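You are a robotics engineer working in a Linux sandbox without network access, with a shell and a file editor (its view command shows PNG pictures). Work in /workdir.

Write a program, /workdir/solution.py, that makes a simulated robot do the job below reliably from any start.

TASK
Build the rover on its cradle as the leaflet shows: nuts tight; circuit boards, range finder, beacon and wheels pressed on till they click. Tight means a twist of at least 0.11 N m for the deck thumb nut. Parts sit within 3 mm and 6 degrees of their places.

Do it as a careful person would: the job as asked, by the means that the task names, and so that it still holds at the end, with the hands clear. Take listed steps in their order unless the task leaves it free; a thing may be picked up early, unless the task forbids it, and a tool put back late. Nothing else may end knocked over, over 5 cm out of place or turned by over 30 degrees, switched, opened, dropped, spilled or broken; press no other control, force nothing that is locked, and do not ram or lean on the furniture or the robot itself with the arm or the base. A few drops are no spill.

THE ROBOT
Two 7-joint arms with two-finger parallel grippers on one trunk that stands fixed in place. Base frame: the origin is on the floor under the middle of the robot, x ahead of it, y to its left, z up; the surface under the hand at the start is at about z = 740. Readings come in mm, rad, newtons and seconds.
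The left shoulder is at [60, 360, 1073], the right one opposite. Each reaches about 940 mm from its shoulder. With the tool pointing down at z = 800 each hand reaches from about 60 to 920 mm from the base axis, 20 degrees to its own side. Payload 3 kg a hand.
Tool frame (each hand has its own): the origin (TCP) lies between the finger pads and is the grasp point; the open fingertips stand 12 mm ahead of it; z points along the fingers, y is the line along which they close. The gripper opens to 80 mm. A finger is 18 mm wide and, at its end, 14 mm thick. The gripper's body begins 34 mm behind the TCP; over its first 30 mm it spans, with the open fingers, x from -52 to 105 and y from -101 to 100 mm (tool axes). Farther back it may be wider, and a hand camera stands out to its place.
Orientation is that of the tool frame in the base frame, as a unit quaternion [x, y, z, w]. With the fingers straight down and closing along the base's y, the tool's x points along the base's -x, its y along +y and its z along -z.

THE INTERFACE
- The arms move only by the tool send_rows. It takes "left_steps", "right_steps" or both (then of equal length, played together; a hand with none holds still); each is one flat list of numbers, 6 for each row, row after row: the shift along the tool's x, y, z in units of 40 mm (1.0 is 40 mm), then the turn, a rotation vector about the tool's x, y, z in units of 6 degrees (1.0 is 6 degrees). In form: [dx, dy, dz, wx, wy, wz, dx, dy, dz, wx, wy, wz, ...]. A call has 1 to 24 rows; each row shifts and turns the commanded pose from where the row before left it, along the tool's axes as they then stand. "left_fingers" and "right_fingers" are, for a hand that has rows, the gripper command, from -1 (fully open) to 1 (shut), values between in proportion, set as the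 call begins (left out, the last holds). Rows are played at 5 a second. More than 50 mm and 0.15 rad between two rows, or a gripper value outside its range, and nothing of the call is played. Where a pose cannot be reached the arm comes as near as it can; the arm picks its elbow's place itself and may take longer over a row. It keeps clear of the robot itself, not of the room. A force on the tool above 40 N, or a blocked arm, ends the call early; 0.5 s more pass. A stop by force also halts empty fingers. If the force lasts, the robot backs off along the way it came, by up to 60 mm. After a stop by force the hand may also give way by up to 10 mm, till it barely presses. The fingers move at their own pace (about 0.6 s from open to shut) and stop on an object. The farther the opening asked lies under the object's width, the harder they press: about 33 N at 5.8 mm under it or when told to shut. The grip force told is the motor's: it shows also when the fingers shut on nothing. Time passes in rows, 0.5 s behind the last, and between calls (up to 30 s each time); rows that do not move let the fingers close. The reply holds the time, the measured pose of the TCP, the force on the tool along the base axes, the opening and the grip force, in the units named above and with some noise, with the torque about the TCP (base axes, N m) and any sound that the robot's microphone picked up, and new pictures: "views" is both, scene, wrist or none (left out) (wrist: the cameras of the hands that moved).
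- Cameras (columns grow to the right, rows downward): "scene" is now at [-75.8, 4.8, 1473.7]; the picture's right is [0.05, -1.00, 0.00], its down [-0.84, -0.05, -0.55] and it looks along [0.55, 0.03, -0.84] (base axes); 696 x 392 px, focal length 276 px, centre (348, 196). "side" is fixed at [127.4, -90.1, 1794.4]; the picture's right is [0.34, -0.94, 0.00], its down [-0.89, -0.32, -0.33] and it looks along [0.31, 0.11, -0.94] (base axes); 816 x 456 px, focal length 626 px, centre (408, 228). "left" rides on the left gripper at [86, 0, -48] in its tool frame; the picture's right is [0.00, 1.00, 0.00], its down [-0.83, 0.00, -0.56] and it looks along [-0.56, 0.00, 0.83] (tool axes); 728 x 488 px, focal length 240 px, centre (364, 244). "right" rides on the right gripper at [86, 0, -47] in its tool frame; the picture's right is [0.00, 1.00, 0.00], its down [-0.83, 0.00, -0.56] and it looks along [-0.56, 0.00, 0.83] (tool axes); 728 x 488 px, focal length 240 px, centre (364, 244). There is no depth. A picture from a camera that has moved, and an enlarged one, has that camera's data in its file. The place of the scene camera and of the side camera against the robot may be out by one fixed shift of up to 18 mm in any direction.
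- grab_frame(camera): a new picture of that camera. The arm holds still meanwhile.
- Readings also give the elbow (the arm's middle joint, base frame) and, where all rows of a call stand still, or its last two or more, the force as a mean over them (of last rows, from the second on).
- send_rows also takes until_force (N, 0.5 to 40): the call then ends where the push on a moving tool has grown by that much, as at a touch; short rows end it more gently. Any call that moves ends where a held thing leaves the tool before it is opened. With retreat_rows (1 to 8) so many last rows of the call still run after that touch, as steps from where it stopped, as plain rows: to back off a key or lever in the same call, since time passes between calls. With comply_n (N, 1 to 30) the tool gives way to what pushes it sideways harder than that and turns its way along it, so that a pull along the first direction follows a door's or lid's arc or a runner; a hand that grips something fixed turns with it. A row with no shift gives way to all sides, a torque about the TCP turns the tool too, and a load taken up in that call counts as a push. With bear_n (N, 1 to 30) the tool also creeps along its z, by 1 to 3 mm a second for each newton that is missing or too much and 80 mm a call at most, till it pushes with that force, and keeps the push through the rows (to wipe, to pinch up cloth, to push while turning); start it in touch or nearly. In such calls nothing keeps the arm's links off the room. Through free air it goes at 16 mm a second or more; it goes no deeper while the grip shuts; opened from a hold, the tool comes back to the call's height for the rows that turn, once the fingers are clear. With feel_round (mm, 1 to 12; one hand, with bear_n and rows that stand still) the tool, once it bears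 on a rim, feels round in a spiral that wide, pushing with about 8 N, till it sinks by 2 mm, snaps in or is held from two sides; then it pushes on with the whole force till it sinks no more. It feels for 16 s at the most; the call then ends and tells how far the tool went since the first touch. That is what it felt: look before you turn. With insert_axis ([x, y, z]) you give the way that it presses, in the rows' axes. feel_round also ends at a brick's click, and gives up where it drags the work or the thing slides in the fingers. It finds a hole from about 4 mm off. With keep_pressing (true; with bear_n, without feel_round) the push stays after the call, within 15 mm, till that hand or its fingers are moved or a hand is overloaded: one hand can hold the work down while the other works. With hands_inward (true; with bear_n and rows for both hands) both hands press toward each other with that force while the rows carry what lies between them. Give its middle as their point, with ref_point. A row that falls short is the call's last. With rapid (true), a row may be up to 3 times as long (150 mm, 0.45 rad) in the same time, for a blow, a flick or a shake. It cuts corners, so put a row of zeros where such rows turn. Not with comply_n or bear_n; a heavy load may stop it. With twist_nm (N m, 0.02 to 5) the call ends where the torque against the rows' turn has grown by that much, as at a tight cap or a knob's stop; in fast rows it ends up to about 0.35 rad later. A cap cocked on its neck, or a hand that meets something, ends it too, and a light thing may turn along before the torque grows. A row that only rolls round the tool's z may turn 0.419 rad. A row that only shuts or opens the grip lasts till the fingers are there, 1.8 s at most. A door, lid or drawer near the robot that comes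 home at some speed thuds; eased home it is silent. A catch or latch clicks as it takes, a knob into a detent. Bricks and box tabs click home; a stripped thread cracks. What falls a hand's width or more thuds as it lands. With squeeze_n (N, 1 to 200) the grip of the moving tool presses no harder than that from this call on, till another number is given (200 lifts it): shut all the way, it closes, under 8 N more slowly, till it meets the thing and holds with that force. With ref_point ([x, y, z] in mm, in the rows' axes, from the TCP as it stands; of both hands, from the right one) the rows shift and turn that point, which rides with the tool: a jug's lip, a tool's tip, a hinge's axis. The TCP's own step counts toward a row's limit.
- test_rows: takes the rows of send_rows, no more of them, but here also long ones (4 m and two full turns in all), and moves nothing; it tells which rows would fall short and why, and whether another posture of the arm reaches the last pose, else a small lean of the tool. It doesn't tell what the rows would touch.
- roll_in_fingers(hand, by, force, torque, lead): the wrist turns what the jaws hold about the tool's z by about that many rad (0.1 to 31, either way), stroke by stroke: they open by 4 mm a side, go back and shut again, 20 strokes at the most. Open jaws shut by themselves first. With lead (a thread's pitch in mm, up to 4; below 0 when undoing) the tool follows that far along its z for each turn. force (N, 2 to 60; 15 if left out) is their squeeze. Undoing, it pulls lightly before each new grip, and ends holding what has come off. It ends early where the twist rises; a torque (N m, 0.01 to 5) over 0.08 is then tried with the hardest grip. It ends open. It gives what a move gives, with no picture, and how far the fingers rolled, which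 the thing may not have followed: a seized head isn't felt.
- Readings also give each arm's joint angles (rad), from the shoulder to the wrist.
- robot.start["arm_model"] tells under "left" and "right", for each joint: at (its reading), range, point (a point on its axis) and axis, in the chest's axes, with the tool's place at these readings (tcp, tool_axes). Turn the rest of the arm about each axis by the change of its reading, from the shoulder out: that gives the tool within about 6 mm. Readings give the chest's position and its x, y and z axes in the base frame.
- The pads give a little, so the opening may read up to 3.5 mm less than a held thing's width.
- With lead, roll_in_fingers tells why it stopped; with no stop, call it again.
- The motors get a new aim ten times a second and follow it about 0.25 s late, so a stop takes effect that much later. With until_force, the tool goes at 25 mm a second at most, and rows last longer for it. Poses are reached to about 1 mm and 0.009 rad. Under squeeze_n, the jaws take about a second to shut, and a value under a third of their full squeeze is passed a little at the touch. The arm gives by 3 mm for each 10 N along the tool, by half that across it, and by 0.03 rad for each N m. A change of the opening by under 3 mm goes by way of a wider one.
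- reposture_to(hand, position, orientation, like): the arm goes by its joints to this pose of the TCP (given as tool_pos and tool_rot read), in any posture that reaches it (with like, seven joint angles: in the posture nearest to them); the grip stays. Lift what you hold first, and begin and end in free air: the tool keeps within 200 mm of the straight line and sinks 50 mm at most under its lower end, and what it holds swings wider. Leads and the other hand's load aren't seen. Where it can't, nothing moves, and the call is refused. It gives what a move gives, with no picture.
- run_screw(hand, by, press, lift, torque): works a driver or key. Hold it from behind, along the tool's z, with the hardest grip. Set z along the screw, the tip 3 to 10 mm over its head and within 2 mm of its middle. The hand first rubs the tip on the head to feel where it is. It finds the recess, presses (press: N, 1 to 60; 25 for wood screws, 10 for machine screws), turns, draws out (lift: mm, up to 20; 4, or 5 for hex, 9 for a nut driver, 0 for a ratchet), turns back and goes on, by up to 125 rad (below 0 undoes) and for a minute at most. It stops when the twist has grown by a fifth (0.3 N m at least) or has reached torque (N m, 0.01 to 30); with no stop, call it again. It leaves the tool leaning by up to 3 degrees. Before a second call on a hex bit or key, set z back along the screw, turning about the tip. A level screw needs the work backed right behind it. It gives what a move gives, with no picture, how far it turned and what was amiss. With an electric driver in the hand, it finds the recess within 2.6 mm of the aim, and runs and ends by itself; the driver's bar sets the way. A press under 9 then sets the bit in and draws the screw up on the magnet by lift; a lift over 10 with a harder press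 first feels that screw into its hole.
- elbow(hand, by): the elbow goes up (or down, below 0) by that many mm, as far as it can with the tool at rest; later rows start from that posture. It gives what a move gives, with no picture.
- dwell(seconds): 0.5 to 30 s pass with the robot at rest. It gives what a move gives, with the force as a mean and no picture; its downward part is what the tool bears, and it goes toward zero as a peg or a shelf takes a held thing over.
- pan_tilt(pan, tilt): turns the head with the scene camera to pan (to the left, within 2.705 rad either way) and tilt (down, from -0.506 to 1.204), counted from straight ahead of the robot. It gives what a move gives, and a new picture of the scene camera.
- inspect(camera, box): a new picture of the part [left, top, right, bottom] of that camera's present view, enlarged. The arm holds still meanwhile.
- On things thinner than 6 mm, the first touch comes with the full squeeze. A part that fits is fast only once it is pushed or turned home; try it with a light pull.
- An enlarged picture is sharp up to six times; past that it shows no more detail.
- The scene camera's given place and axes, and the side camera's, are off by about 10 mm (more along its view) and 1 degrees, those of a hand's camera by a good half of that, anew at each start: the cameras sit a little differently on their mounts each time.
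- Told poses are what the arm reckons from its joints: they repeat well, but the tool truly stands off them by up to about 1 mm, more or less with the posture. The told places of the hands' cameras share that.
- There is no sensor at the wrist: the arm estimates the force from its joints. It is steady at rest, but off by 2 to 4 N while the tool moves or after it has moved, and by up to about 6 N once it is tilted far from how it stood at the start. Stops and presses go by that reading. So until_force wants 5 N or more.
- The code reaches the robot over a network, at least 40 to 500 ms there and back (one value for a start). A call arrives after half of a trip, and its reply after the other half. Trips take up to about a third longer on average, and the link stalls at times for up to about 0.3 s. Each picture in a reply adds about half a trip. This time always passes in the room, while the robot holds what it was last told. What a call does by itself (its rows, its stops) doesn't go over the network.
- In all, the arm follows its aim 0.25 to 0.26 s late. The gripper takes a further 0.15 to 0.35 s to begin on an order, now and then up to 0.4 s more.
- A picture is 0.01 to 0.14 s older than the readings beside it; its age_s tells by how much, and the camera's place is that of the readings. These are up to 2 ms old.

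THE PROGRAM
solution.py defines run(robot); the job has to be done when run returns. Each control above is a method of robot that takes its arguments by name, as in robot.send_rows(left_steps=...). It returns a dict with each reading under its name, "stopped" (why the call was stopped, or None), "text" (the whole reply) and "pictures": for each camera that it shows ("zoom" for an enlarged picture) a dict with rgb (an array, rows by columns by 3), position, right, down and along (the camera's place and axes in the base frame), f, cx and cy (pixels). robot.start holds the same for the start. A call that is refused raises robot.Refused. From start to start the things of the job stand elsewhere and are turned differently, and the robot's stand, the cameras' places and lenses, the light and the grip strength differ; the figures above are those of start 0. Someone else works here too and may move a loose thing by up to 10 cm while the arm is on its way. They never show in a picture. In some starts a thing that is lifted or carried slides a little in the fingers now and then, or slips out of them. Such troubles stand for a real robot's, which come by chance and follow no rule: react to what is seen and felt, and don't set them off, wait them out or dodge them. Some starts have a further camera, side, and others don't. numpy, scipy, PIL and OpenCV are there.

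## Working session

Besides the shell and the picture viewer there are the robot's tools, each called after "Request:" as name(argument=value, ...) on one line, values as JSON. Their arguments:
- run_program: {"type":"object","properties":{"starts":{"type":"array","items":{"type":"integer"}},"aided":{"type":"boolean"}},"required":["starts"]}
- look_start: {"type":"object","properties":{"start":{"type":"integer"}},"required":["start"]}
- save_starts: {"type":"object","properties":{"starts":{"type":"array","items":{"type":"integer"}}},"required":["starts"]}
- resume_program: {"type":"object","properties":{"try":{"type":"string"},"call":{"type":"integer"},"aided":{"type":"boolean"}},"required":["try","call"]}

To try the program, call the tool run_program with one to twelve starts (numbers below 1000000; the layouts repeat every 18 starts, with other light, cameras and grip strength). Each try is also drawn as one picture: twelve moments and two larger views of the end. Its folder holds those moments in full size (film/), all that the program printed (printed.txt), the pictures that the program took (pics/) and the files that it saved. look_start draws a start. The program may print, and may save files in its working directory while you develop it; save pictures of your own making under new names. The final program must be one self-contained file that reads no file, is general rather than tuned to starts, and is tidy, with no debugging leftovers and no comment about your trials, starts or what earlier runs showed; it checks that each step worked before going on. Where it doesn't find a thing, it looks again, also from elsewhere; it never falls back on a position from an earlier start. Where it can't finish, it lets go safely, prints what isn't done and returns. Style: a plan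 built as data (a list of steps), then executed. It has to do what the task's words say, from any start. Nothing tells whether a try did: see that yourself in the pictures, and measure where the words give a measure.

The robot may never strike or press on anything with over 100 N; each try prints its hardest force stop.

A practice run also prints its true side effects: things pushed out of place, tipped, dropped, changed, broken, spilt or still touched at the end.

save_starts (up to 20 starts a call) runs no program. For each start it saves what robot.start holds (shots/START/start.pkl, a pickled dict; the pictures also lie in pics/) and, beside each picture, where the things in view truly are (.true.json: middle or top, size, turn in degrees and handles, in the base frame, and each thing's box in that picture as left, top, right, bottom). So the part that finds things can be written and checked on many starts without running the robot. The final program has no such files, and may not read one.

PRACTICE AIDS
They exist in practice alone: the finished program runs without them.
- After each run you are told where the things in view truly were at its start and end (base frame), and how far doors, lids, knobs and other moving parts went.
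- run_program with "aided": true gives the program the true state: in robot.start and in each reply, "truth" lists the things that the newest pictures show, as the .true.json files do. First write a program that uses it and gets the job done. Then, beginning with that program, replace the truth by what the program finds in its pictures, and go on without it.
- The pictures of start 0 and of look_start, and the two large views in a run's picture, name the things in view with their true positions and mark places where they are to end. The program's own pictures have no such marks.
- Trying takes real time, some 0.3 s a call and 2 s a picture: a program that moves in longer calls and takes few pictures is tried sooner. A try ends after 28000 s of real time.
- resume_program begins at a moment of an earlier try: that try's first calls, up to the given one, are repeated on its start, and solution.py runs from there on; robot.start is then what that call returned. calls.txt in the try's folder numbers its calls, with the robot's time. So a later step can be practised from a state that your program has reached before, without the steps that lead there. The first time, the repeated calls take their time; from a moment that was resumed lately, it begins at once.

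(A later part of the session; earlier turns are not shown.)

Request:
run_program(starts=[121,122,123,124,126,129,130,131,132,133,134,135])

```text
start 121: the program ran to its end; ended at 1540 s after 499 calls; force stops 0; side effects: none; picture: runs/018_start121/film.png
truly, at the start (base frame, mm): gear motor middle [481.0, 156.0, 759.0], turned 73.0 degrees; gear motor middle [482.0, -155.0, 759.0], turned 106.0 degrees; battery pack middle [656.0, -286.0, 757.0], turned 22.0 degrees; deck spacer middle [447.0, 367.0, 751.0], turned -67.0 degrees; deck spacer middle [424.0, 297.0, 759.0], turned 123.0 degrees; deck spacer middle [398.0, 131.0, 759.0], turned 151.0 degrees; deck spacer middle [342.0, 156.0, 759.0], turned 123.0 degrees; rover deck middle [611.0, 299.0, 761.0], turned -87.0 degrees; deck thumb nut middle [321.0, 103.0, 748.0], turned 160.0 degrees; deck thumb nut middle [547.0, 86.0, 754.0], turned 157.0 degrees; deck thumb nut middle [332.0, -196.0, 754.0], turned -171.0 degrees; deck thumb nut middle [347.0, -266.0, 754.0], turned -90.0 degrees; rover controller middle [398.0, -432.0, 749.0], turned 18.0 degrees; motor shield middle [490.0, -348.0, 755.0], turned -23.0 degrees; range finder middle [481.0, -263.0, 769.0], turned 134.0 degrees; rover beacon middle [467.0, 240.0, 765.0], turned -167.0 degrees
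truly, at the end (base frame, mm): gear motor middle [560.0, 47.0, 787.0], turned 90.0 degrees; gear motor middle [560.0, -46.0, 787.0], turned 90.0 degrees; battery pack middle [493.0, 0.0, 785.0], turned -90.0 degrees; deck spacer middle [454.0, -40.0, 787.0], turned -116.0 degrees; deck spacer middle [454.0, 40.0, 787.0], turned 92.0 degrees; deck spacer middle [606.0, 41.0, 787.0], turned 179.0 degrees; deck spacer middle [606.0, -39.0, 787.0], turned 121.0 degrees; rover deck middle [530.0, 0.0, 805.0], turned -90.0 degrees; deck thumb nut middle [454.0, 40.0, 807.0], turned 162.0 degrees; deck thumb nut middle [606.0, 41.0, 807.0], turned 130.0 degrees; deck thumb nut middle [606.0, -39.0, 807.0], turned 158.0 degrees; deck thumb nut middle [454.0, -40.0, 807.0], turned -107.0 degrees; rover controller middle [530.0, 0.0, 816.0], turned -90.0 degrees; motor shield middle [526.0, 1.0, 828.0], turned -90.0 degrees; range finder middle [463.0, 1.0, 823.0], turned -90.0 degrees; rover beacon middle [596.0, 0.0, 819.0], turned 156.0 degrees

start 122: the program ran to its end; ended at 1496 s after 516 calls; force stops 0; side effects: none; picture: runs/018_start122/film.png
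truly, at the start (base frame, mm): gear motor middle [631.0, 6.0, 759.0], turned 83.0 degrees; gear motor middle [632.0, -305.0, 759.0], turned 97.0 degrees; battery pack middle [723.0, -374.0, 757.0], turned -80.0 degrees; deck spacer middle [544.0, 220.0, 751.0], turned 177.0 degrees; deck spacer middle [548.0, 38.0, 759.0], turned 39.0 degrees; deck spacer middle [572.0, -44.0, 759.0], turned -74.0 degrees; deck spacer middle [464.0, -49.0, 751.0], turned 123.0 degrees; rover deck middle [690.0, 112.0, 764.0], turned -90.0 degrees; deck thumb nut middle [586.0, -262.0, 754.0], turned 162.0 degrees; deck thumb nut middle [460.0, -135.0, 746.0], turned -86.0 degrees; deck thumb nut middle [634.0, -244.0, 754.0], turned 126.0 degrees; deck thumb nut middle [811.0, -404.0, 750.0], turned 83.0 degrees; rover controller middle [566.0, -576.0, 749.0], turned -114.0 degrees; motor shield middle [563.0, -375.0, 757.0], turned -26.0 degrees; range finder middle [487.0, 116.0, 769.0], turned -98.0 degrees; rover beacon middle [757.0, -54.0, 765.0], turned -121.0 degrees
truly, at the end (base frame, mm): gear motor middle [711.0, -104.0, 787.0], turned 90.0 degrees; gear motor middle [711.0, -198.0, 787.0], turned 90.0 degrees; battery pack middle [643.0, -151.0, 785.0], turned -90.0 degrees; deck spacer middle [604.0, -191.0, 787.0], turned 142.0 degrees; deck spacer middle [756.0, -191.0, 787.0], turned 38.0 degrees; deck spacer middle [756.0, -111.0, 787.0], turned -54.0 degrees; deck spacer middle [604.0, -111.0, 787.0], turned 92.0 degrees; rover deck middle [680.0, -151.0, 805.0], turned -90.0 degrees; deck thumb nut middle [756.0, -191.0, 807.0], turned 55.0 degrees; deck thumb nut middle [604.0, -111.0, 807.0], turned -81.0 degrees; deck thumb nut middle [756.0, -111.0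, 807.0], turned 99.0 degrees; deck thumb nut middle [604.0, -191.0, 807.0], turned 144.0 degrees; rover controller middle [680.0, -151.0, 816.0], turned -90.0 degrees; motor shield middle [676.0, -151.0, 828.0], turned -90.0 degrees; range finder middle [613.0, -151.0, 823.0], turned -90.0 degrees; rover beacon middle [746.0, -151.0, 819.0], turned -167.0 degrees
191 the part does not go in; 278 tool; the commanded pose is now the measured one;

start 123: the program ran to its end; ended at 1635 s after 632 calls; force stops 0; side effects: none; picture: runs/018_start123/film.png
truly, at the start (base frame, mm): gear motor middle [531.0, 156.0, 759.0], turned 91.0 degrees; gear motor middle [532.0, -155.0, 759.0], turned 90.0 degrees; battery pack middle [497.0, -388.0, 749.0], turned -171.0 degrees; deck spacer middle [389.0, 327.0, 759.0], turned 47.0 degrees; deck spacer middle [474.0, 259.0, 759.0], turned 134.0 degrees; deck spacer middle [646.0, 77.0, 759.0], turned -180.0 degrees; deck spacer middle [689.0, 107.0, 759.0], turned 161.0 degrees; rover deck middle [590.0, 262.0, 764.0], turned -90.0 degrees; deck thumb nut middle [553.0, -79.0, 754.0], turned 11.0 degrees; deck thumb nut middle [442.0, -100.0, 754.0], turned 114.0 degrees; deck thumb nut middle [610.0, -102.0, 754.0], turned 104.0 degrees; deck thumb nut middle [611.0, -194.0, 754.0], turned 95.0 degrees; rover controller middle [386.0, -226.0, 757.0], turned 10.0 degrees; motor shield middle [569.0, -261.0, 757.0], turned -131.0 degrees; range finder middle [358.0, -12.0, 749.0], turned -124.0 degrees; rover beacon middle [499.0, -206.0, 765.0], turned 52.0 degrees
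truly, at the end (base frame, mm): gear motor middle [610.0, 46.0, 787.0], turned 91.0 degrees; gear motor middle [610.0, -48.0, 787.0], turned 90.0 degrees; battery pack middle [543.0, -1.0, 785.0], turned -90.0 degrees; deck spacer middle [504.0, -41.0, 787.0], turned -16.0 degrees; deck spacer middle [503.0, 38.0, 787.0], turned 99.0 degrees; deck spacer middle [656.0, 39.0, 787.0], turned 103.0 degrees; deck spacer middle [656.0, -40.0, 787.0], turned 155.0 degrees; rover deck middle [580.0, 0.0, 805.0], turned -89.0 degrees; deck thumb nut middle [656.0, -40.0, 807.0], turned -20.0 degrees; deck thumb nut middle [503.0, 38.0, 807.0], turned 85.0 degrees; deck thumb nut middle [655.0, 40.0, 807.0], turned 71.0 degrees; deck thumb nut middle [504.0, -42.0, 807.0], turned 80.0 degrees; rover controller middle [580.0, 0.0, 816.0], turned -89.0 degrees; motor shield middle [576.0, 0.0, 828.0], turned -89.0 degrees; range finder middle [513.0, -1.0, 823.0], turned -90.0 degrees; rover beacon middle [646.0, 0.0, 819.0], turned 64.0 degrees
35 tool; the commanded pose is now the measured one; 165 the part is not where it was; 455 tool; the commanded pose is now the measured one; 522 the part does not go in; 541 tool; the commanded pose is now the measured one;

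start 124: the program ran to its end; ended at 1503 s after 529 calls; force stops 0; side effects: none; picture: runs/018_start124/film.png
truly, at the start (base frame, mm): gear motor middle [531.0, 106.0, 759.0], turned 90.0 degrees; gear motor middle [532.0, -205.0, 759.0], turned 91.0 degrees; battery pack middle [559.0, -278.0, 757.0], turned 143.0 degrees; deck spacer middle [349.0, 205.0, 751.0], turned -130.0 degrees; deck spacer middle [386.0, -101.0, 759.0], turned -72.0 degrees; deck spacer middle [713.0, 32.0, 746.0], turned -103.0 degrees; deck spacer middle [550.0, 66.0, 759.0], turned -58.0 degrees; rover deck middle [590.0, 212.0, 764.0], turned -90.0 degrees; deck thumb nut middle [372.0, 1.0, 748.0], turned -153.0 degrees; deck thumb nut middle [642.0, -403.0, 750.0], turned -113.0 degrees; deck thumb nut middle [457.0, -32.0, 754.0], turned -70.0 degrees; deck thumb nut middle [390.0, -181.0, 754.0], turned -67.0 degrees; rover controller middle [412.0, -251.0, 757.0], turned 141.0 degrees; motor shield middle [466.0, -503.0, 749.0], turned -112.0 degrees; range finder middle [636.0, -142.0, 769.0], turned 81.0 degrees; rover beacon middle [450.0, 57.0, 765.0], turned 0.0 degrees
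truly, at the end (base frame, mm): gear motor middle [607.0, -4.0, 787.0], turned 90.0 degrees; gear motor middle [608.0, -98.0, 787.0], turned 90.0 degrees; battery pack middle [540.0, -51.0, 785.0], turned -90.0 degrees; deck spacer middle [501.0, -12.0, 787.0], turned -138.0 degrees; deck spacer middle [653.0, -92.0, 787.0], turned -90.0 degrees; deck spacer middle [501.0, -91.0, 787.0], turned 164.0 degrees; deck spacer middle [653.0, -12.0, 787.0], turned -133.0 degrees; rover deck middle [577.0, -52.0, 805.0], turned -90.0 degrees; deck thumb nut middle [501.0, -12.0, 807.0], turned -138.0 degrees; deck thumb nut middle [501.0, -92.0, 807.0], turned 171.0 degrees; deck thumb nut middle [653.0, -11.0, 807.0], turned -94.0 degrees; deck thumb nut middle [653.0, -91.0, 807.0], turned -113.0 degrees; rover controller middle [577.0, -52.0, 816.0], turned -90.0 degrees; motor shield middle [573.0, -52.0, 828.0], turned -90.0 degrees; range finder middle [510.0, -52.0, 823.0], turned -90.0 degrees; rover beacon middle [643.0, -52.0, 819.0], turned -30.0 degrees
53 the fingers came down on something; 172 no grip is within reach;

start 126: the program ran to its end; ended at 382 s after 225 calls; force stops 0; side effects: none; picture: runs/018_start126/film.png
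truly, at the start (base frame, mm): gear motor middle [431.0, 156.0, 759.0], turned 87.0 degrees; gear motor middle [432.0, -155.0, 759.0], turned 93.0 degrees; battery pack middle [477.0, -234.0, 757.0], turned 169.0 degrees; deck spacer middle [319.0, 352.0, 746.0], turned -175.0 degrees; deck spacer middle [380.0, 305.0, 759.0], turned -37.0 degrees; deck spacer middle [322.0, 301.0, 759.0], turned -17.0 degrees; deck spacer middle [598.0, 347.0, 751.0], turned -179.0 degrees; rover deck middle [490.0, 262.0, 764.0], turned -90.0 degrees; deck thumb nut middle [492.0, -102.0, 754.0], turned 12.0 degrees; deck thumb nut middle [253.0, -28.0, 746.0], turned -141.0 degrees; deck thumb nut middle [576.0, -353.0, 750.0], turned -9.0 degrees; deck thumb nut middle [351.0, -89.0, 754.0], turned -149.0 degrees; rover controller middle [433.0, -436.0, 749.0], turned 55.0 degrees; motor shield middle [287.0, -134.0, 753.0], turned 159.0 degrees; range finder middle [272.0, 366.0, 761.0], turned -135.0 degrees; rover beacon middle [395.0, 97.0, 765.0], turned -116.0 degrees
truly, at the end (base frame, mm): gear motor middle [510.0, 47.0, 787.0], turned 68.0 degrees; gear motor middle [510.0, -46.0, 787.0], turned 116.0 degrees; battery pack middle [443.0, 0.0, 785.0], turned -90.0 degrees; deck spacer middle [319.0, 352.0, 746.0], turned -175.0 degrees; deck spacer middle [555.0, -39.0, 787.0], turned -48.0 degrees; deck spacer middle [403.0, 40.0, 787.0], turned -66.0 degrees; deck spacer middle [555.0, 40.0, 787.0], turned 152.0 degrees; rover deck middle [490.0, 262.0, 764.0], turned -90.0 degrees; deck thumb nut middle [492.0, -102.0, 754.0], turned 12.0 degrees; deck thumb nut middle [253.0, -28.0, 746.0], turned -141.0 degrees; deck thumb nut middle [576.0, -353.0, 750.0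], turned -9.0 degrees; deck thumb nut middle [351.0, -89.0, 754.0], turned -149.0 degrees; rover controller middle [433.0, -436.0, 749.0], turned 55.0 degrees; motor shield middle [287.0, -134.0, 753.0], turned 159.0 degrees; range finder middle [272.0, 366.0, 761.0], turned -135.0 degrees; rover beacon middle [395.0, 97.0, 765.0], turned -116.0 degrees
152 a place is out of reach; 152 a place is out of reach; 152 a place is out of reach; 167 a place is out of reach; 167 a place is out of reach; 167 a place is out of reach; 181 a place is out of reach; 181 a place is out of reach; 181 a place is out of reach; 195 a place is out of reach; 195 a place is out of reach; 195 a place is out of reach; 209 a place is out of reach; 209 a place is out of reach; 209 a place is out of reach; 223 a place is out of reach; Not done (a place is out of reach): front right spacer, deck, rear left nut, rear right nut, front left nut, front right nut, controller, shield, beacon, range finder, left wheel, right wheel

start 129: the program ran to its end; ended at 1537 s after 471 calls; force stops 0; side effects: none; picture: runs/018_start129/film.png
truly, at the start (base frame, mm): gear motor middle [631.0, 156.0, 759.0], turned 84.0 degrees; gear motor middle [632.0, -155.0, 759.0], turned 97.0 degrees; battery pack middle [717.0, -383.0, 749.0], turned 11.0 degrees; deck spacer middle [458.0, 175.0, 751.0], turned 82.0 degrees; deck spacer middle [497.0, 297.0, 759.0], turned 10.0 degrees; deck spacer middle [602.0, 352.0, 746.0], turned 2.0 degrees; deck spacer middle [482.0, -9.0, 759.0], turned 50.0 degrees; rover deck middle [752.0, 305.0, 763.0], turned 103.0 degrees; deck thumb nut middle [623.0, -385.0, 746.0], turned 156.0 degrees; deck thumb nut middle [462.0, -242.0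, 746.0], turned -20.0 degrees; deck thumb nut middle [835.0, -287.0, 746.0], turned -155.0 degrees; deck thumb nut middle [626.0, -200.0, 754.0], turned -59.0 degrees; rover controller middle [743.0, -222.0, 757.0], turned -21.0 degrees; motor shield middle [474.0, -297.0, 755.0], turned -84.0 degrees; range finder middle [531.0, -68.0, 769.0], turned 163.0 degrees; rover beacon middle [499.0, -168.0, 765.0], turned 28.0 degrees
truly, at the end (base frame, mm): gear motor middle [708.0, 45.0, 787.0], turned 91.0 degrees; gear motor middle [709.0, -49.0, 787.0], turned 91.0 degrees; battery pack middle [641.0, -2.0, 785.0], turned -90.0 degrees; deck spacer middle [755.0, -42.0, 787.0], turned 61.0 degrees; deck spacer middle [602.0, 37.0, 787.0], turned -16.0 degrees; deck spacer middle [602.0, -43.0, 787.0], turned 31.0 degrees; deck spacer middle [754.0, 38.0, 787.0], turned 64.0 degrees; rover deck middle [678.0, -2.0, 805.0], turned -90.0 degrees; deck thumb nut middle [603.0, -43.0, 807.0], turned 159.0 degrees; deck thumb nut middle [602.0, 37.0, 807.0], turned -21.0 degrees; deck thumb nut middle [755.0, -41.0, 807.0], turned -171.0 degrees; deck thumb nut middle [754.0, 39.0, 807.0], turned -79.0 degrees; rover controller middle [678.0, -2.0, 816.0], turned -90.0 degrees; motor shield middle [674.0, -2.0, 828.0], turned -90.0 degrees; range finder middle [611.0, -2.0, 823.0], turned -89.0 degrees; rover beacon middle [744.0, -2.0, 819.0], turned 28.0 degrees
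440 the part has slipped out;

start 130: the program ran to its end; ended at 1560 s after 462 calls; force stops 0; side effects: none; picture: runs/018_start130/film.png
truly, at the start (base frame, mm): gear motor middle [481.0, 6.0, 759.0], turned 83.0 degrees; gear motor middle [482.0, -305.0, 759.0], turned 96.0 degrees; battery pack middle [592.0, -455.0, 757.0], turned -19.0 degrees; deck spacer middle [312.0, -12.0, 751.0], turned 93.0 degrees; deck spacer middle [356.0, 7.0, 759.0], turned -85.0 degrees; deck spacer middle [319.0, -209.0, 751.0], turned 112.0 degrees; deck spacer middle [483.0, -44.0, 759.0], turned -62.0 degrees; rover deck middle [615.0, 146.0, 761.0], turned 96.0 degrees; deck thumb nut middle [407.0, -257.0, 754.0], turned 39.0 degrees; deck thumb nut middle [451.0, -578.0, 746.0], turned 168.0 degrees; deck thumb nut middle [609.0, -243.0, 754.0], turned -158.0 degrees; deck thumb nut middle [550.0, -230.0, 754.0], turned -21.0 degrees; rover controller middle [340.0, -396.0, 757.0], turned -22.0 degrees; motor shield middle [457.0, -508.0, 753.0], turned 160.0 degrees; range finder middle [402.0, -56.0, 769.0], turned -175.0 degrees; rover beacon middle [347.0, 46.0, 765.0], turned 98.0 degrees
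truly, at the end (base frame, mm): gear motor middle [560.0, -104.0, 787.0], turned 91.0 degrees; gear motor middle [561.0, -198.0, 787.0], turned 90.0 degrees; battery pack middle [494.0, -152.0, 785.0], turned -90.0 degrees; deck spacer middle [454.0, -192.0, 787.0], turned 133.0 degrees; deck spacer middle [454.0, -112.0, 787.0], turned -91.0 degrees; deck spacer middle [607.0, -191.0, 787.0], turned 50.0 degrees; deck spacer middle [606.0, -110.0, 787.0], turned -82.0 degrees; rover deck middle [530.0, -151.0, 805.0], turned -90.0 degrees; deck thumb nut middle [607.0, -191.0, 807.0], turned 10.0 degrees; deck thumb nut middle [454.0, -112.0, 807.0], turned -174.0 degrees; deck thumb nut middle [455.0, -192.0, 807.0], turned -100.0 degrees; deck thumb nut middle [606.0, -111.0, 807.0], turned -47.0 degrees; rover controller middle [530.0, -151.0, 816.0], turned -90.0 degrees; motor shield middle [526.0, -151.0, 828.0], turned -90.0 degrees; range finder middle [463.0, -152.0, 823.0], turned -90.0 degrees; rover beacon middle [596.0, -151.0, 819.0], turned 63.0 degrees

start 131: the program ran to its end; ended at 1420 s after 466 calls; force stops 0; side effects: none; picture: runs/018_start131/film.png
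truly, at the start (base frame, mm): gear motor middle [531.0, 6.0, 759.0], turned 77.0 degrees; gear motor middle [531.0, -306.0, 759.0], turned 103.0 degrees; battery pack middle [719.0, -442.0, 754.0], turned 84.0 degrees; deck spacer middle [373.0, 129.0, 751.0], turned -26.0 degrees; deck spacer middle [417.0, -16.0, 759.0], turned -30.0 degrees; deck spacer middle [517.0, 127.0, 759.0], turned -98.0 degrees; deck spacer middle [542.0, 232.0, 751.0], turned 127.0 degrees; rover deck middle [628.0, 146.0, 764.0], turned -91.0 degrees; deck thumb nut middle [411.0, -257.0, 754.0], turned -18.0 degrees; deck thumb nut middle [511.0, -424.0, 754.0], turned 155.0 degrees; deck thumb nut middle [569.0, -511.0, 746.0], turned -38.0 degrees; deck thumb nut middle [394.0, -437.0, 754.0], turned -172.0 degrees; rover controller middle [544.0, -607.0, 749.0], turned 25.0 degrees; motor shield middle [575.0, -381.0, 757.0], turned 4.0 degrees; range finder middle [450.0, 242.0, 761.0], turned 14.0 degrees; rover beacon middle [657.0, -339.0, 765.0], turned -42.0 degrees
truly, at the end (base frame, mm): gear motor middle [606.0, -105.0, 787.0], turned 90.0 degrees; gear motor middle [606.0, -199.0, 787.0], turned 90.0 degrees; battery pack middle [539.0, -152.0, 785.0], turned -90.0 degrees; deck spacer middle [499.0, -112.0, 787.0], turned -19.0 degrees; deck spacer middle [652.0, -112.0, 787.0], turned -52.0 degrees; deck spacer middle [652.0, -192.0, 787.0], turned -106.0 degrees; deck spacer middle [499.0, -192.0, 787.0], turned 90.0 degrees; rover deck middle [576.0, -152.0, 805.0], turned -90.0 degrees; deck thumb nut middle [652.0, -112.0, 807.0], turned -53.0 degrees; deck thumb nut middle [500.0, -192.0, 807.0], turned 140.0 degrees; deck thumb nut middle [652.0, -192.0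, 807.0], turned -40.0 degrees; deck thumb nut middle [500.0, -112.0, 807.0], turned -172.0 degrees; rover controller middle [576.0, -152.0, 816.0], turned -90.0 degrees; motor shield middle [572.0, -152.0, 828.0], turned -90.0 degrees; range finder middle [508.0, -151.0, 823.0], turned -90.0 degrees; rover beacon middle [642.0, -152.0, 819.0], turned -16.0 degrees
110 the part is not where it was; 130 the part is not where it was;

start 132: the program ran to its end; ended at 1375 s after 486 calls; force stops 0; side effects: none; picture: runs/018_start132/film.png
truly, at the start (base frame, mm): gear motor middle [531.0, 106.0, 759.0], turned 83.0 degrees; gear motor middle [531.0, -206.0, 759.0], turned 98.0 degrees; battery pack middle [714.0, -372.0, 754.0], turned 88.0 degrees; deck spacer middle [599.0, 349.0, 751.0], turned 77.0 degrees; deck spacer middle [349.0, 177.0, 751.0], turned -27.0 degrees; deck spacer middle [346.0, 103.0, 751.0], turned -83.0 degrees; deck spacer middle [569.0, -166.0, 759.0], turned 60.0 degrees; rover deck middle [590.0, 212.0, 764.0], turned -90.0 degrees; deck thumb nut middle [515.0, 40.0, 754.0], turned -28.0 degrees; deck thumb nut middle [542.0, -262.0, 754.0], turned 83.0 degrees; deck thumb nut middle [462.0, -261.0, 754.0], turned -80.0 degrees; deck thumb nut middle [640.0, -312.0, 754.0], turned 114.0 degrees; rover controller middle [604.0, -469.0, 749.0], turned -134.0 degrees; motor shield middle [443.0, -453.0, 749.0], turned -156.0 degrees; range finder middle [387.0, 68.0, 769.0], turned 68.0 degrees; rover beacon middle [428.0, 138.0, 765.0], turned -20.0 degrees
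truly, at the end (base frame, mm): gear motor middle [610.0, -4.0, 787.0], turned 90.0 degrees; gear motor middle [610.0, -97.0, 787.0], turned 90.0 degrees; battery pack middle [542.0, -50.0, 785.0], turned -90.0 degrees; deck spacer middle [504.0, -91.0, 787.0], turned -56.0 degrees; deck spacer middle [503.0, -10.0, 787.0], turned -31.0 degrees; deck spacer middle [656.0, -90.0, 787.0], turned -115.0 degrees; deck spacer middle [655.0, -10.0, 787.0], turned 120.0 degrees; rover deck middle [579.0, -50.0, 805.0], turned -90.0 degrees; deck thumb nut middle [655.0, -10.0, 807.0], turned -65.0 degrees; deck thumb nut middle [656.0, -90.0, 807.0], turned 56.0 degrees; deck thumb nut middle [503.0, -11.0, 807.0], turned -97.0 degrees; deck thumb nut middle [504.0, -91.0, 807.0], turned 99.0 degrees; rover controller middle [579.0, -50.0, 816.0], turned -90.0 degrees; motor shield middle [575.0, -50.0, 828.0], turned -90.0 degrees; range finder middle [512.0, -50.0, 823.0], turned -90.0 degrees; rover beacon middle [645.0, -50.0, 819.0], turned 33.0 degrees
343 the part has moved; 351 no grip is within reach;

start 133: the program ran to its end; ended at 1436 s after 444 calls; force stops 0; side effects: none; picture: runs/018_start133/film.png
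truly, at the start (base frame, mm): gear motor middle [581.0, 156.0, 759.0], turned 78.0 degrees; gear motor middle [582.0, -155.0, 759.0], turned 101.0 degrees; battery pack middle [665.0, -271.0, 757.0], turned -166.0 degrees; deck spacer middle [417.0, 4.0, 746.0], turned 89.0 degrees; deck spacer middle [568.0, 223.0, 759.0], turned 136.0 degrees; deck spacer middle [476.0, 384.0, 751.0], turned 169.0 degrees; deck spacer middle [767.0, -12.0, 751.0], turned -134.0 degrees; rover deck middle [693.0, 292.0, 764.0], turned 81.0 degrees; deck thumb nut middle [517.0, -365.0, 746.0], turned -2.0 degrees; deck thumb nut middle [408.0, -246.0, 746.0], turned 30.0 degrees; deck thumb nut middle [544.0, -79.0, 754.0], turned 140.0 degrees; deck thumb nut middle [506.0, 15.0, 754.0], turned 94.0 degrees; rover controller middle [812.0, -307.0, 749.0], turned -172.0 degrees; motor shield middle [651.0, -391.0, 749.0], turned 154.0 degrees; range finder middle [575.0, -252.0, 769.0], turned 150.0 degrees; rover beacon middle [447.0, -93.0, 765.0], turned 6.0 degrees
truly, at the end (base frame, mm): gear motor middle [659.0, 46.0, 787.0], turned 92.0 degrees; gear motor middle [660.0, -49.0, 787.0], turned 91.0 degrees; battery pack middle [592.0, -2.0, 785.0], turned -89.0 degrees; deck spacer middle [553.0, 37.0, 787.0], turned 17.0 degrees; deck spacer middle [706.0, -40.0, 787.0], turned 121.0 degrees; deck spacer middle [554.0, -43.0, 787.0], turned 123.0 degrees; deck spacer middle [705.0, 39.0, 787.0], turned -136.0 degrees; rover deck middle [629.0, -1.0, 805.0], turned -89.0 degrees; deck thumb nut middle [554.0, -43.0, 807.0], turned -7.0 degrees; deck thumb nut middle [553.0, 37.0, 807.0], turned 38.0 degrees; deck thumb nut middle [705.0, 39.0, 807.0], turned 117.0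 degrees; deck thumb nut middle [706.0, -41.0, 807.0], turned 39.0 degrees; rover controller middle [629.0, -1.0, 816.0], turned -89.0 degrees; motor shield middle [625.0, -1.0, 828.0], turned -89.0 degrees; range finder middle [562.0, -2.0, 823.0], turned -89.0 degrees; rover beacon middle [695.0, 0.0, 819.0], turned -3.0 degrees

start 134: the program ran to its end; ended at 1642 s after 480 calls; force stops 0; side effects: none; picture: runs/018_start134/film.png
truly, at the start (base frame, mm): gear motor middle [531.0, 106.0, 759.0], turned 82.0 degrees; gear motor middle [532.0, -205.0, 759.0], turned 97.0 degrees; battery pack middle [600.0, -290.0, 757.0], turned 74.0 degrees; deck spacer middle [443.0, 303.0, 751.0], turned 156.0 degrees; deck spacer middle [369.0, 5.0, 751.0], turned 97.0 degrees; deck spacer middle [369.0, -21.0, 746.0], turned 90.0 degrees; deck spacer middle [691.0, 129.0, 759.0], turned -49.0 degrees; rover deck middle [607.0, 230.0, 764.0], turned 75.0 degrees; deck thumb nut middle [498.0, 41.0, 754.0], turned 119.0 degrees; deck thumb nut middle [407.0, -290.0, 754.0], turned -80.0 degrees; deck thumb nut middle [369.0, -165.0, 746.0], turned -163.0 degrees; deck thumb nut middle [388.0, -243.0, 754.0], turned -88.0 degrees; rover controller middle [600.0, -436.0, 749.0], turned -163.0 degrees; motor shield middle [502.0, -347.0, 757.0], turned 21.0 degrees; range finder middle [575.0, -148.0, 769.0], turned -124.0 degrees; rover beacon middle [393.0, 194.0, 765.0], turned 123.0 degrees
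truly, at the end (base frame, mm): gear motor middle [608.0, -4.0, 787.0], turned 90.0 degrees; gear motor middle [607.0, -98.0, 787.0], turned 90.0 degrees; battery pack middle [540.0, -51.0, 785.0], turned -90.0 degrees; deck spacer middle [501.0, -91.0, 787.0], turned 150.0 degrees; deck spacer middle [654.0, -91.0, 787.0], turned 40.0 degrees; deck spacer middle [501.0, -11.0, 787.0], turned -180.0 degrees; deck spacer middle [653.0, -11.0, 787.0], turned -66.0 degrees; rover deck middle [577.0, -51.0, 805.0], turned -90.0 degrees; deck thumb nut middle [653.0, -11.0, 807.0], turned 83.0 degrees; deck thumb nut middle [501.0, -91.0, 807.0], turned -100.0 degrees; deck thumb nut middle [653.0, -91.0, 807.0], turned -172.0 degrees; deck thumb nut middle [501.0, -11.0, 807.0], turned -97.0 degrees; rover controller middle [577.0, -51.0, 816.0], turned -90.0 degrees; motor shield middle [573.0, -51.0, 828.0], turned -90.0 degrees; range finder middle [510.0, -50.0, 823.0], turned -90.0 degrees; rover beacon middle [643.0, -51.0, 819.0], turned 111.0 degrees
30 the part has moved;

start 135: the program ran to its end; ended at 1524 s after 495 calls; force stops 0; side effects: none; picture: runs/018_start135/film.png
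truly, at the start (base frame, mm): gear motor middle [531.0, 106.0, 759.0], turned 86.0 degrees; gear motor middle [532.0, -205.0, 759.0], turned 94.0 degrees; battery pack middle [619.0, -285.0, 757.0], turned 127.0 degrees; deck spacer middle [692.0, 87.0, 759.0], turned -97.0 degrees; deck spacer middle [621.0, 65.0, 759.0], turned -162.0 degrees; deck spacer middle [578.0, 323.0, 751.0], turned -10.0 degrees; deck spacer middle [421.0, 74.0, 759.0], turned -105.0 degrees; rover deck middle [590.0, 212.0, 764.0], turned -90.0 degrees; deck thumb nut middle [447.0, -87.0, 754.0], turned -49.0 degrees; deck thumb nut middle [495.0, -360.0, 754.0], turned -158.0 degrees; deck thumb nut middle [750.0, -297.0, 746.0], turned -116.0 degrees; deck thumb nut middle [428.0, -164.0, 754.0], turned 91.0 degrees; rover controller middle [425.0, -421.0, 754.0], turned 28.0 degrees; motor shield middle [387.0, -280.0, 757.0], turned -59.0 degrees; range finder middle [572.0, 46.0, 769.0], turned -95.0 degrees; rover beacon middle [471.0, 92.0, 765.0], turned 96.0 degrees
truly, at the end (base frame, mm): gear motor middle [608.0, -4.0, 787.0], turned 91.0 degrees; gear motor middle [608.0, -98.0, 787.0], turned 90.0 degrees; battery pack middle [541.0, -51.0, 785.0], turned -90.0 degrees; deck spacer middle [654.0, -91.0, 787.0], turned -98.0 degrees; deck spacer middle [654.0, -11.0, 787.0], turned 131.0 degrees; deck spacer middle [502.0, -92.0, 787.0], turned 120.0 degrees; deck spacer middle [502.0, -12.0, 787.0], turned -125.0 degrees; rover deck middle [578.0, -51.0, 805.0], turned -90.0 degrees; deck thumb nut middle [654.0, -11.0, 807.0], turned -80.0 degrees; deck thumb nut middle [502.0, -12.0, 807.0], turned -157.0 degrees; deck thumb nut middle [502.0, -92.0, 807.0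], turned -70.0 degrees; deck thumb nut middle [654.0, -91.0, 807.0], turned 56.0 degrees; rover controller middle [578.0, -51.0, 816.0], turned -90.0 degrees; motor shield middle [574.0, -51.0, 828.0], turned -90.0 degrees; range finder middle [510.0, -51.0, 823.0], turned -90.0 degrees; rover beacon middle [644.0, -51.0, 819.0], turned 66.0 degrees
194 the part does not go in;
```

```bash
cd /workdir; ls; ls runs | tail -20; wc -l src/*.py; cat dev/build.sh; cat dev/lg.sh
```

```text
dev
mont.py
pics
runs
shots
solution.py
src
src_old
src_old2
src_old3
src_old4
start0
v
016_start114
016_start115
016_start116
016_start117
017_start112
017_start113
017_start114
017_start117
018_start121
018_start122
018_start123
018_start124
018_start126
018_start129
018_start130
018_start131
018_start132
018_start133
018_start134
018_start135
  189 src/a_geom.py
  252 src/b_view.py
  141 src/c_parts.py
  253 src/d_find.py
  153 src/e_arm.py
  188 src/f_plan.py
  496 src/g_job.py
 1672 total
#!/bin/bash
# usage: build.sh [final | JSON]
cd /workdir
if [ "$1" = final ]; then cat src/[a-z]_*.py > solution.py; else echo "${1:-{\}}" > dev/cfg.json; cat src/[a-z]_*.py dev/hook.py > solution.py; fi
python3 -m py_compile solution.py && rm -rf __pycache__
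#!/bin/bash
# usage: lg.sh RUN [from-pattern [to-pattern]]
f=$(ls -d /workdir/runs/$1* | tail -1)/log.txt
if [ -n "$2" ]; then sed -n "/$2/,/${3:-=== end}/p" $f; else cat $f; fi | grep -v "miss\|repost.*g[0-9.]*$" | sed 's/ T\[[^]]*\]//; s/  */ /g; s/\[ /[/g' | cut -c1-${W:-260}
```

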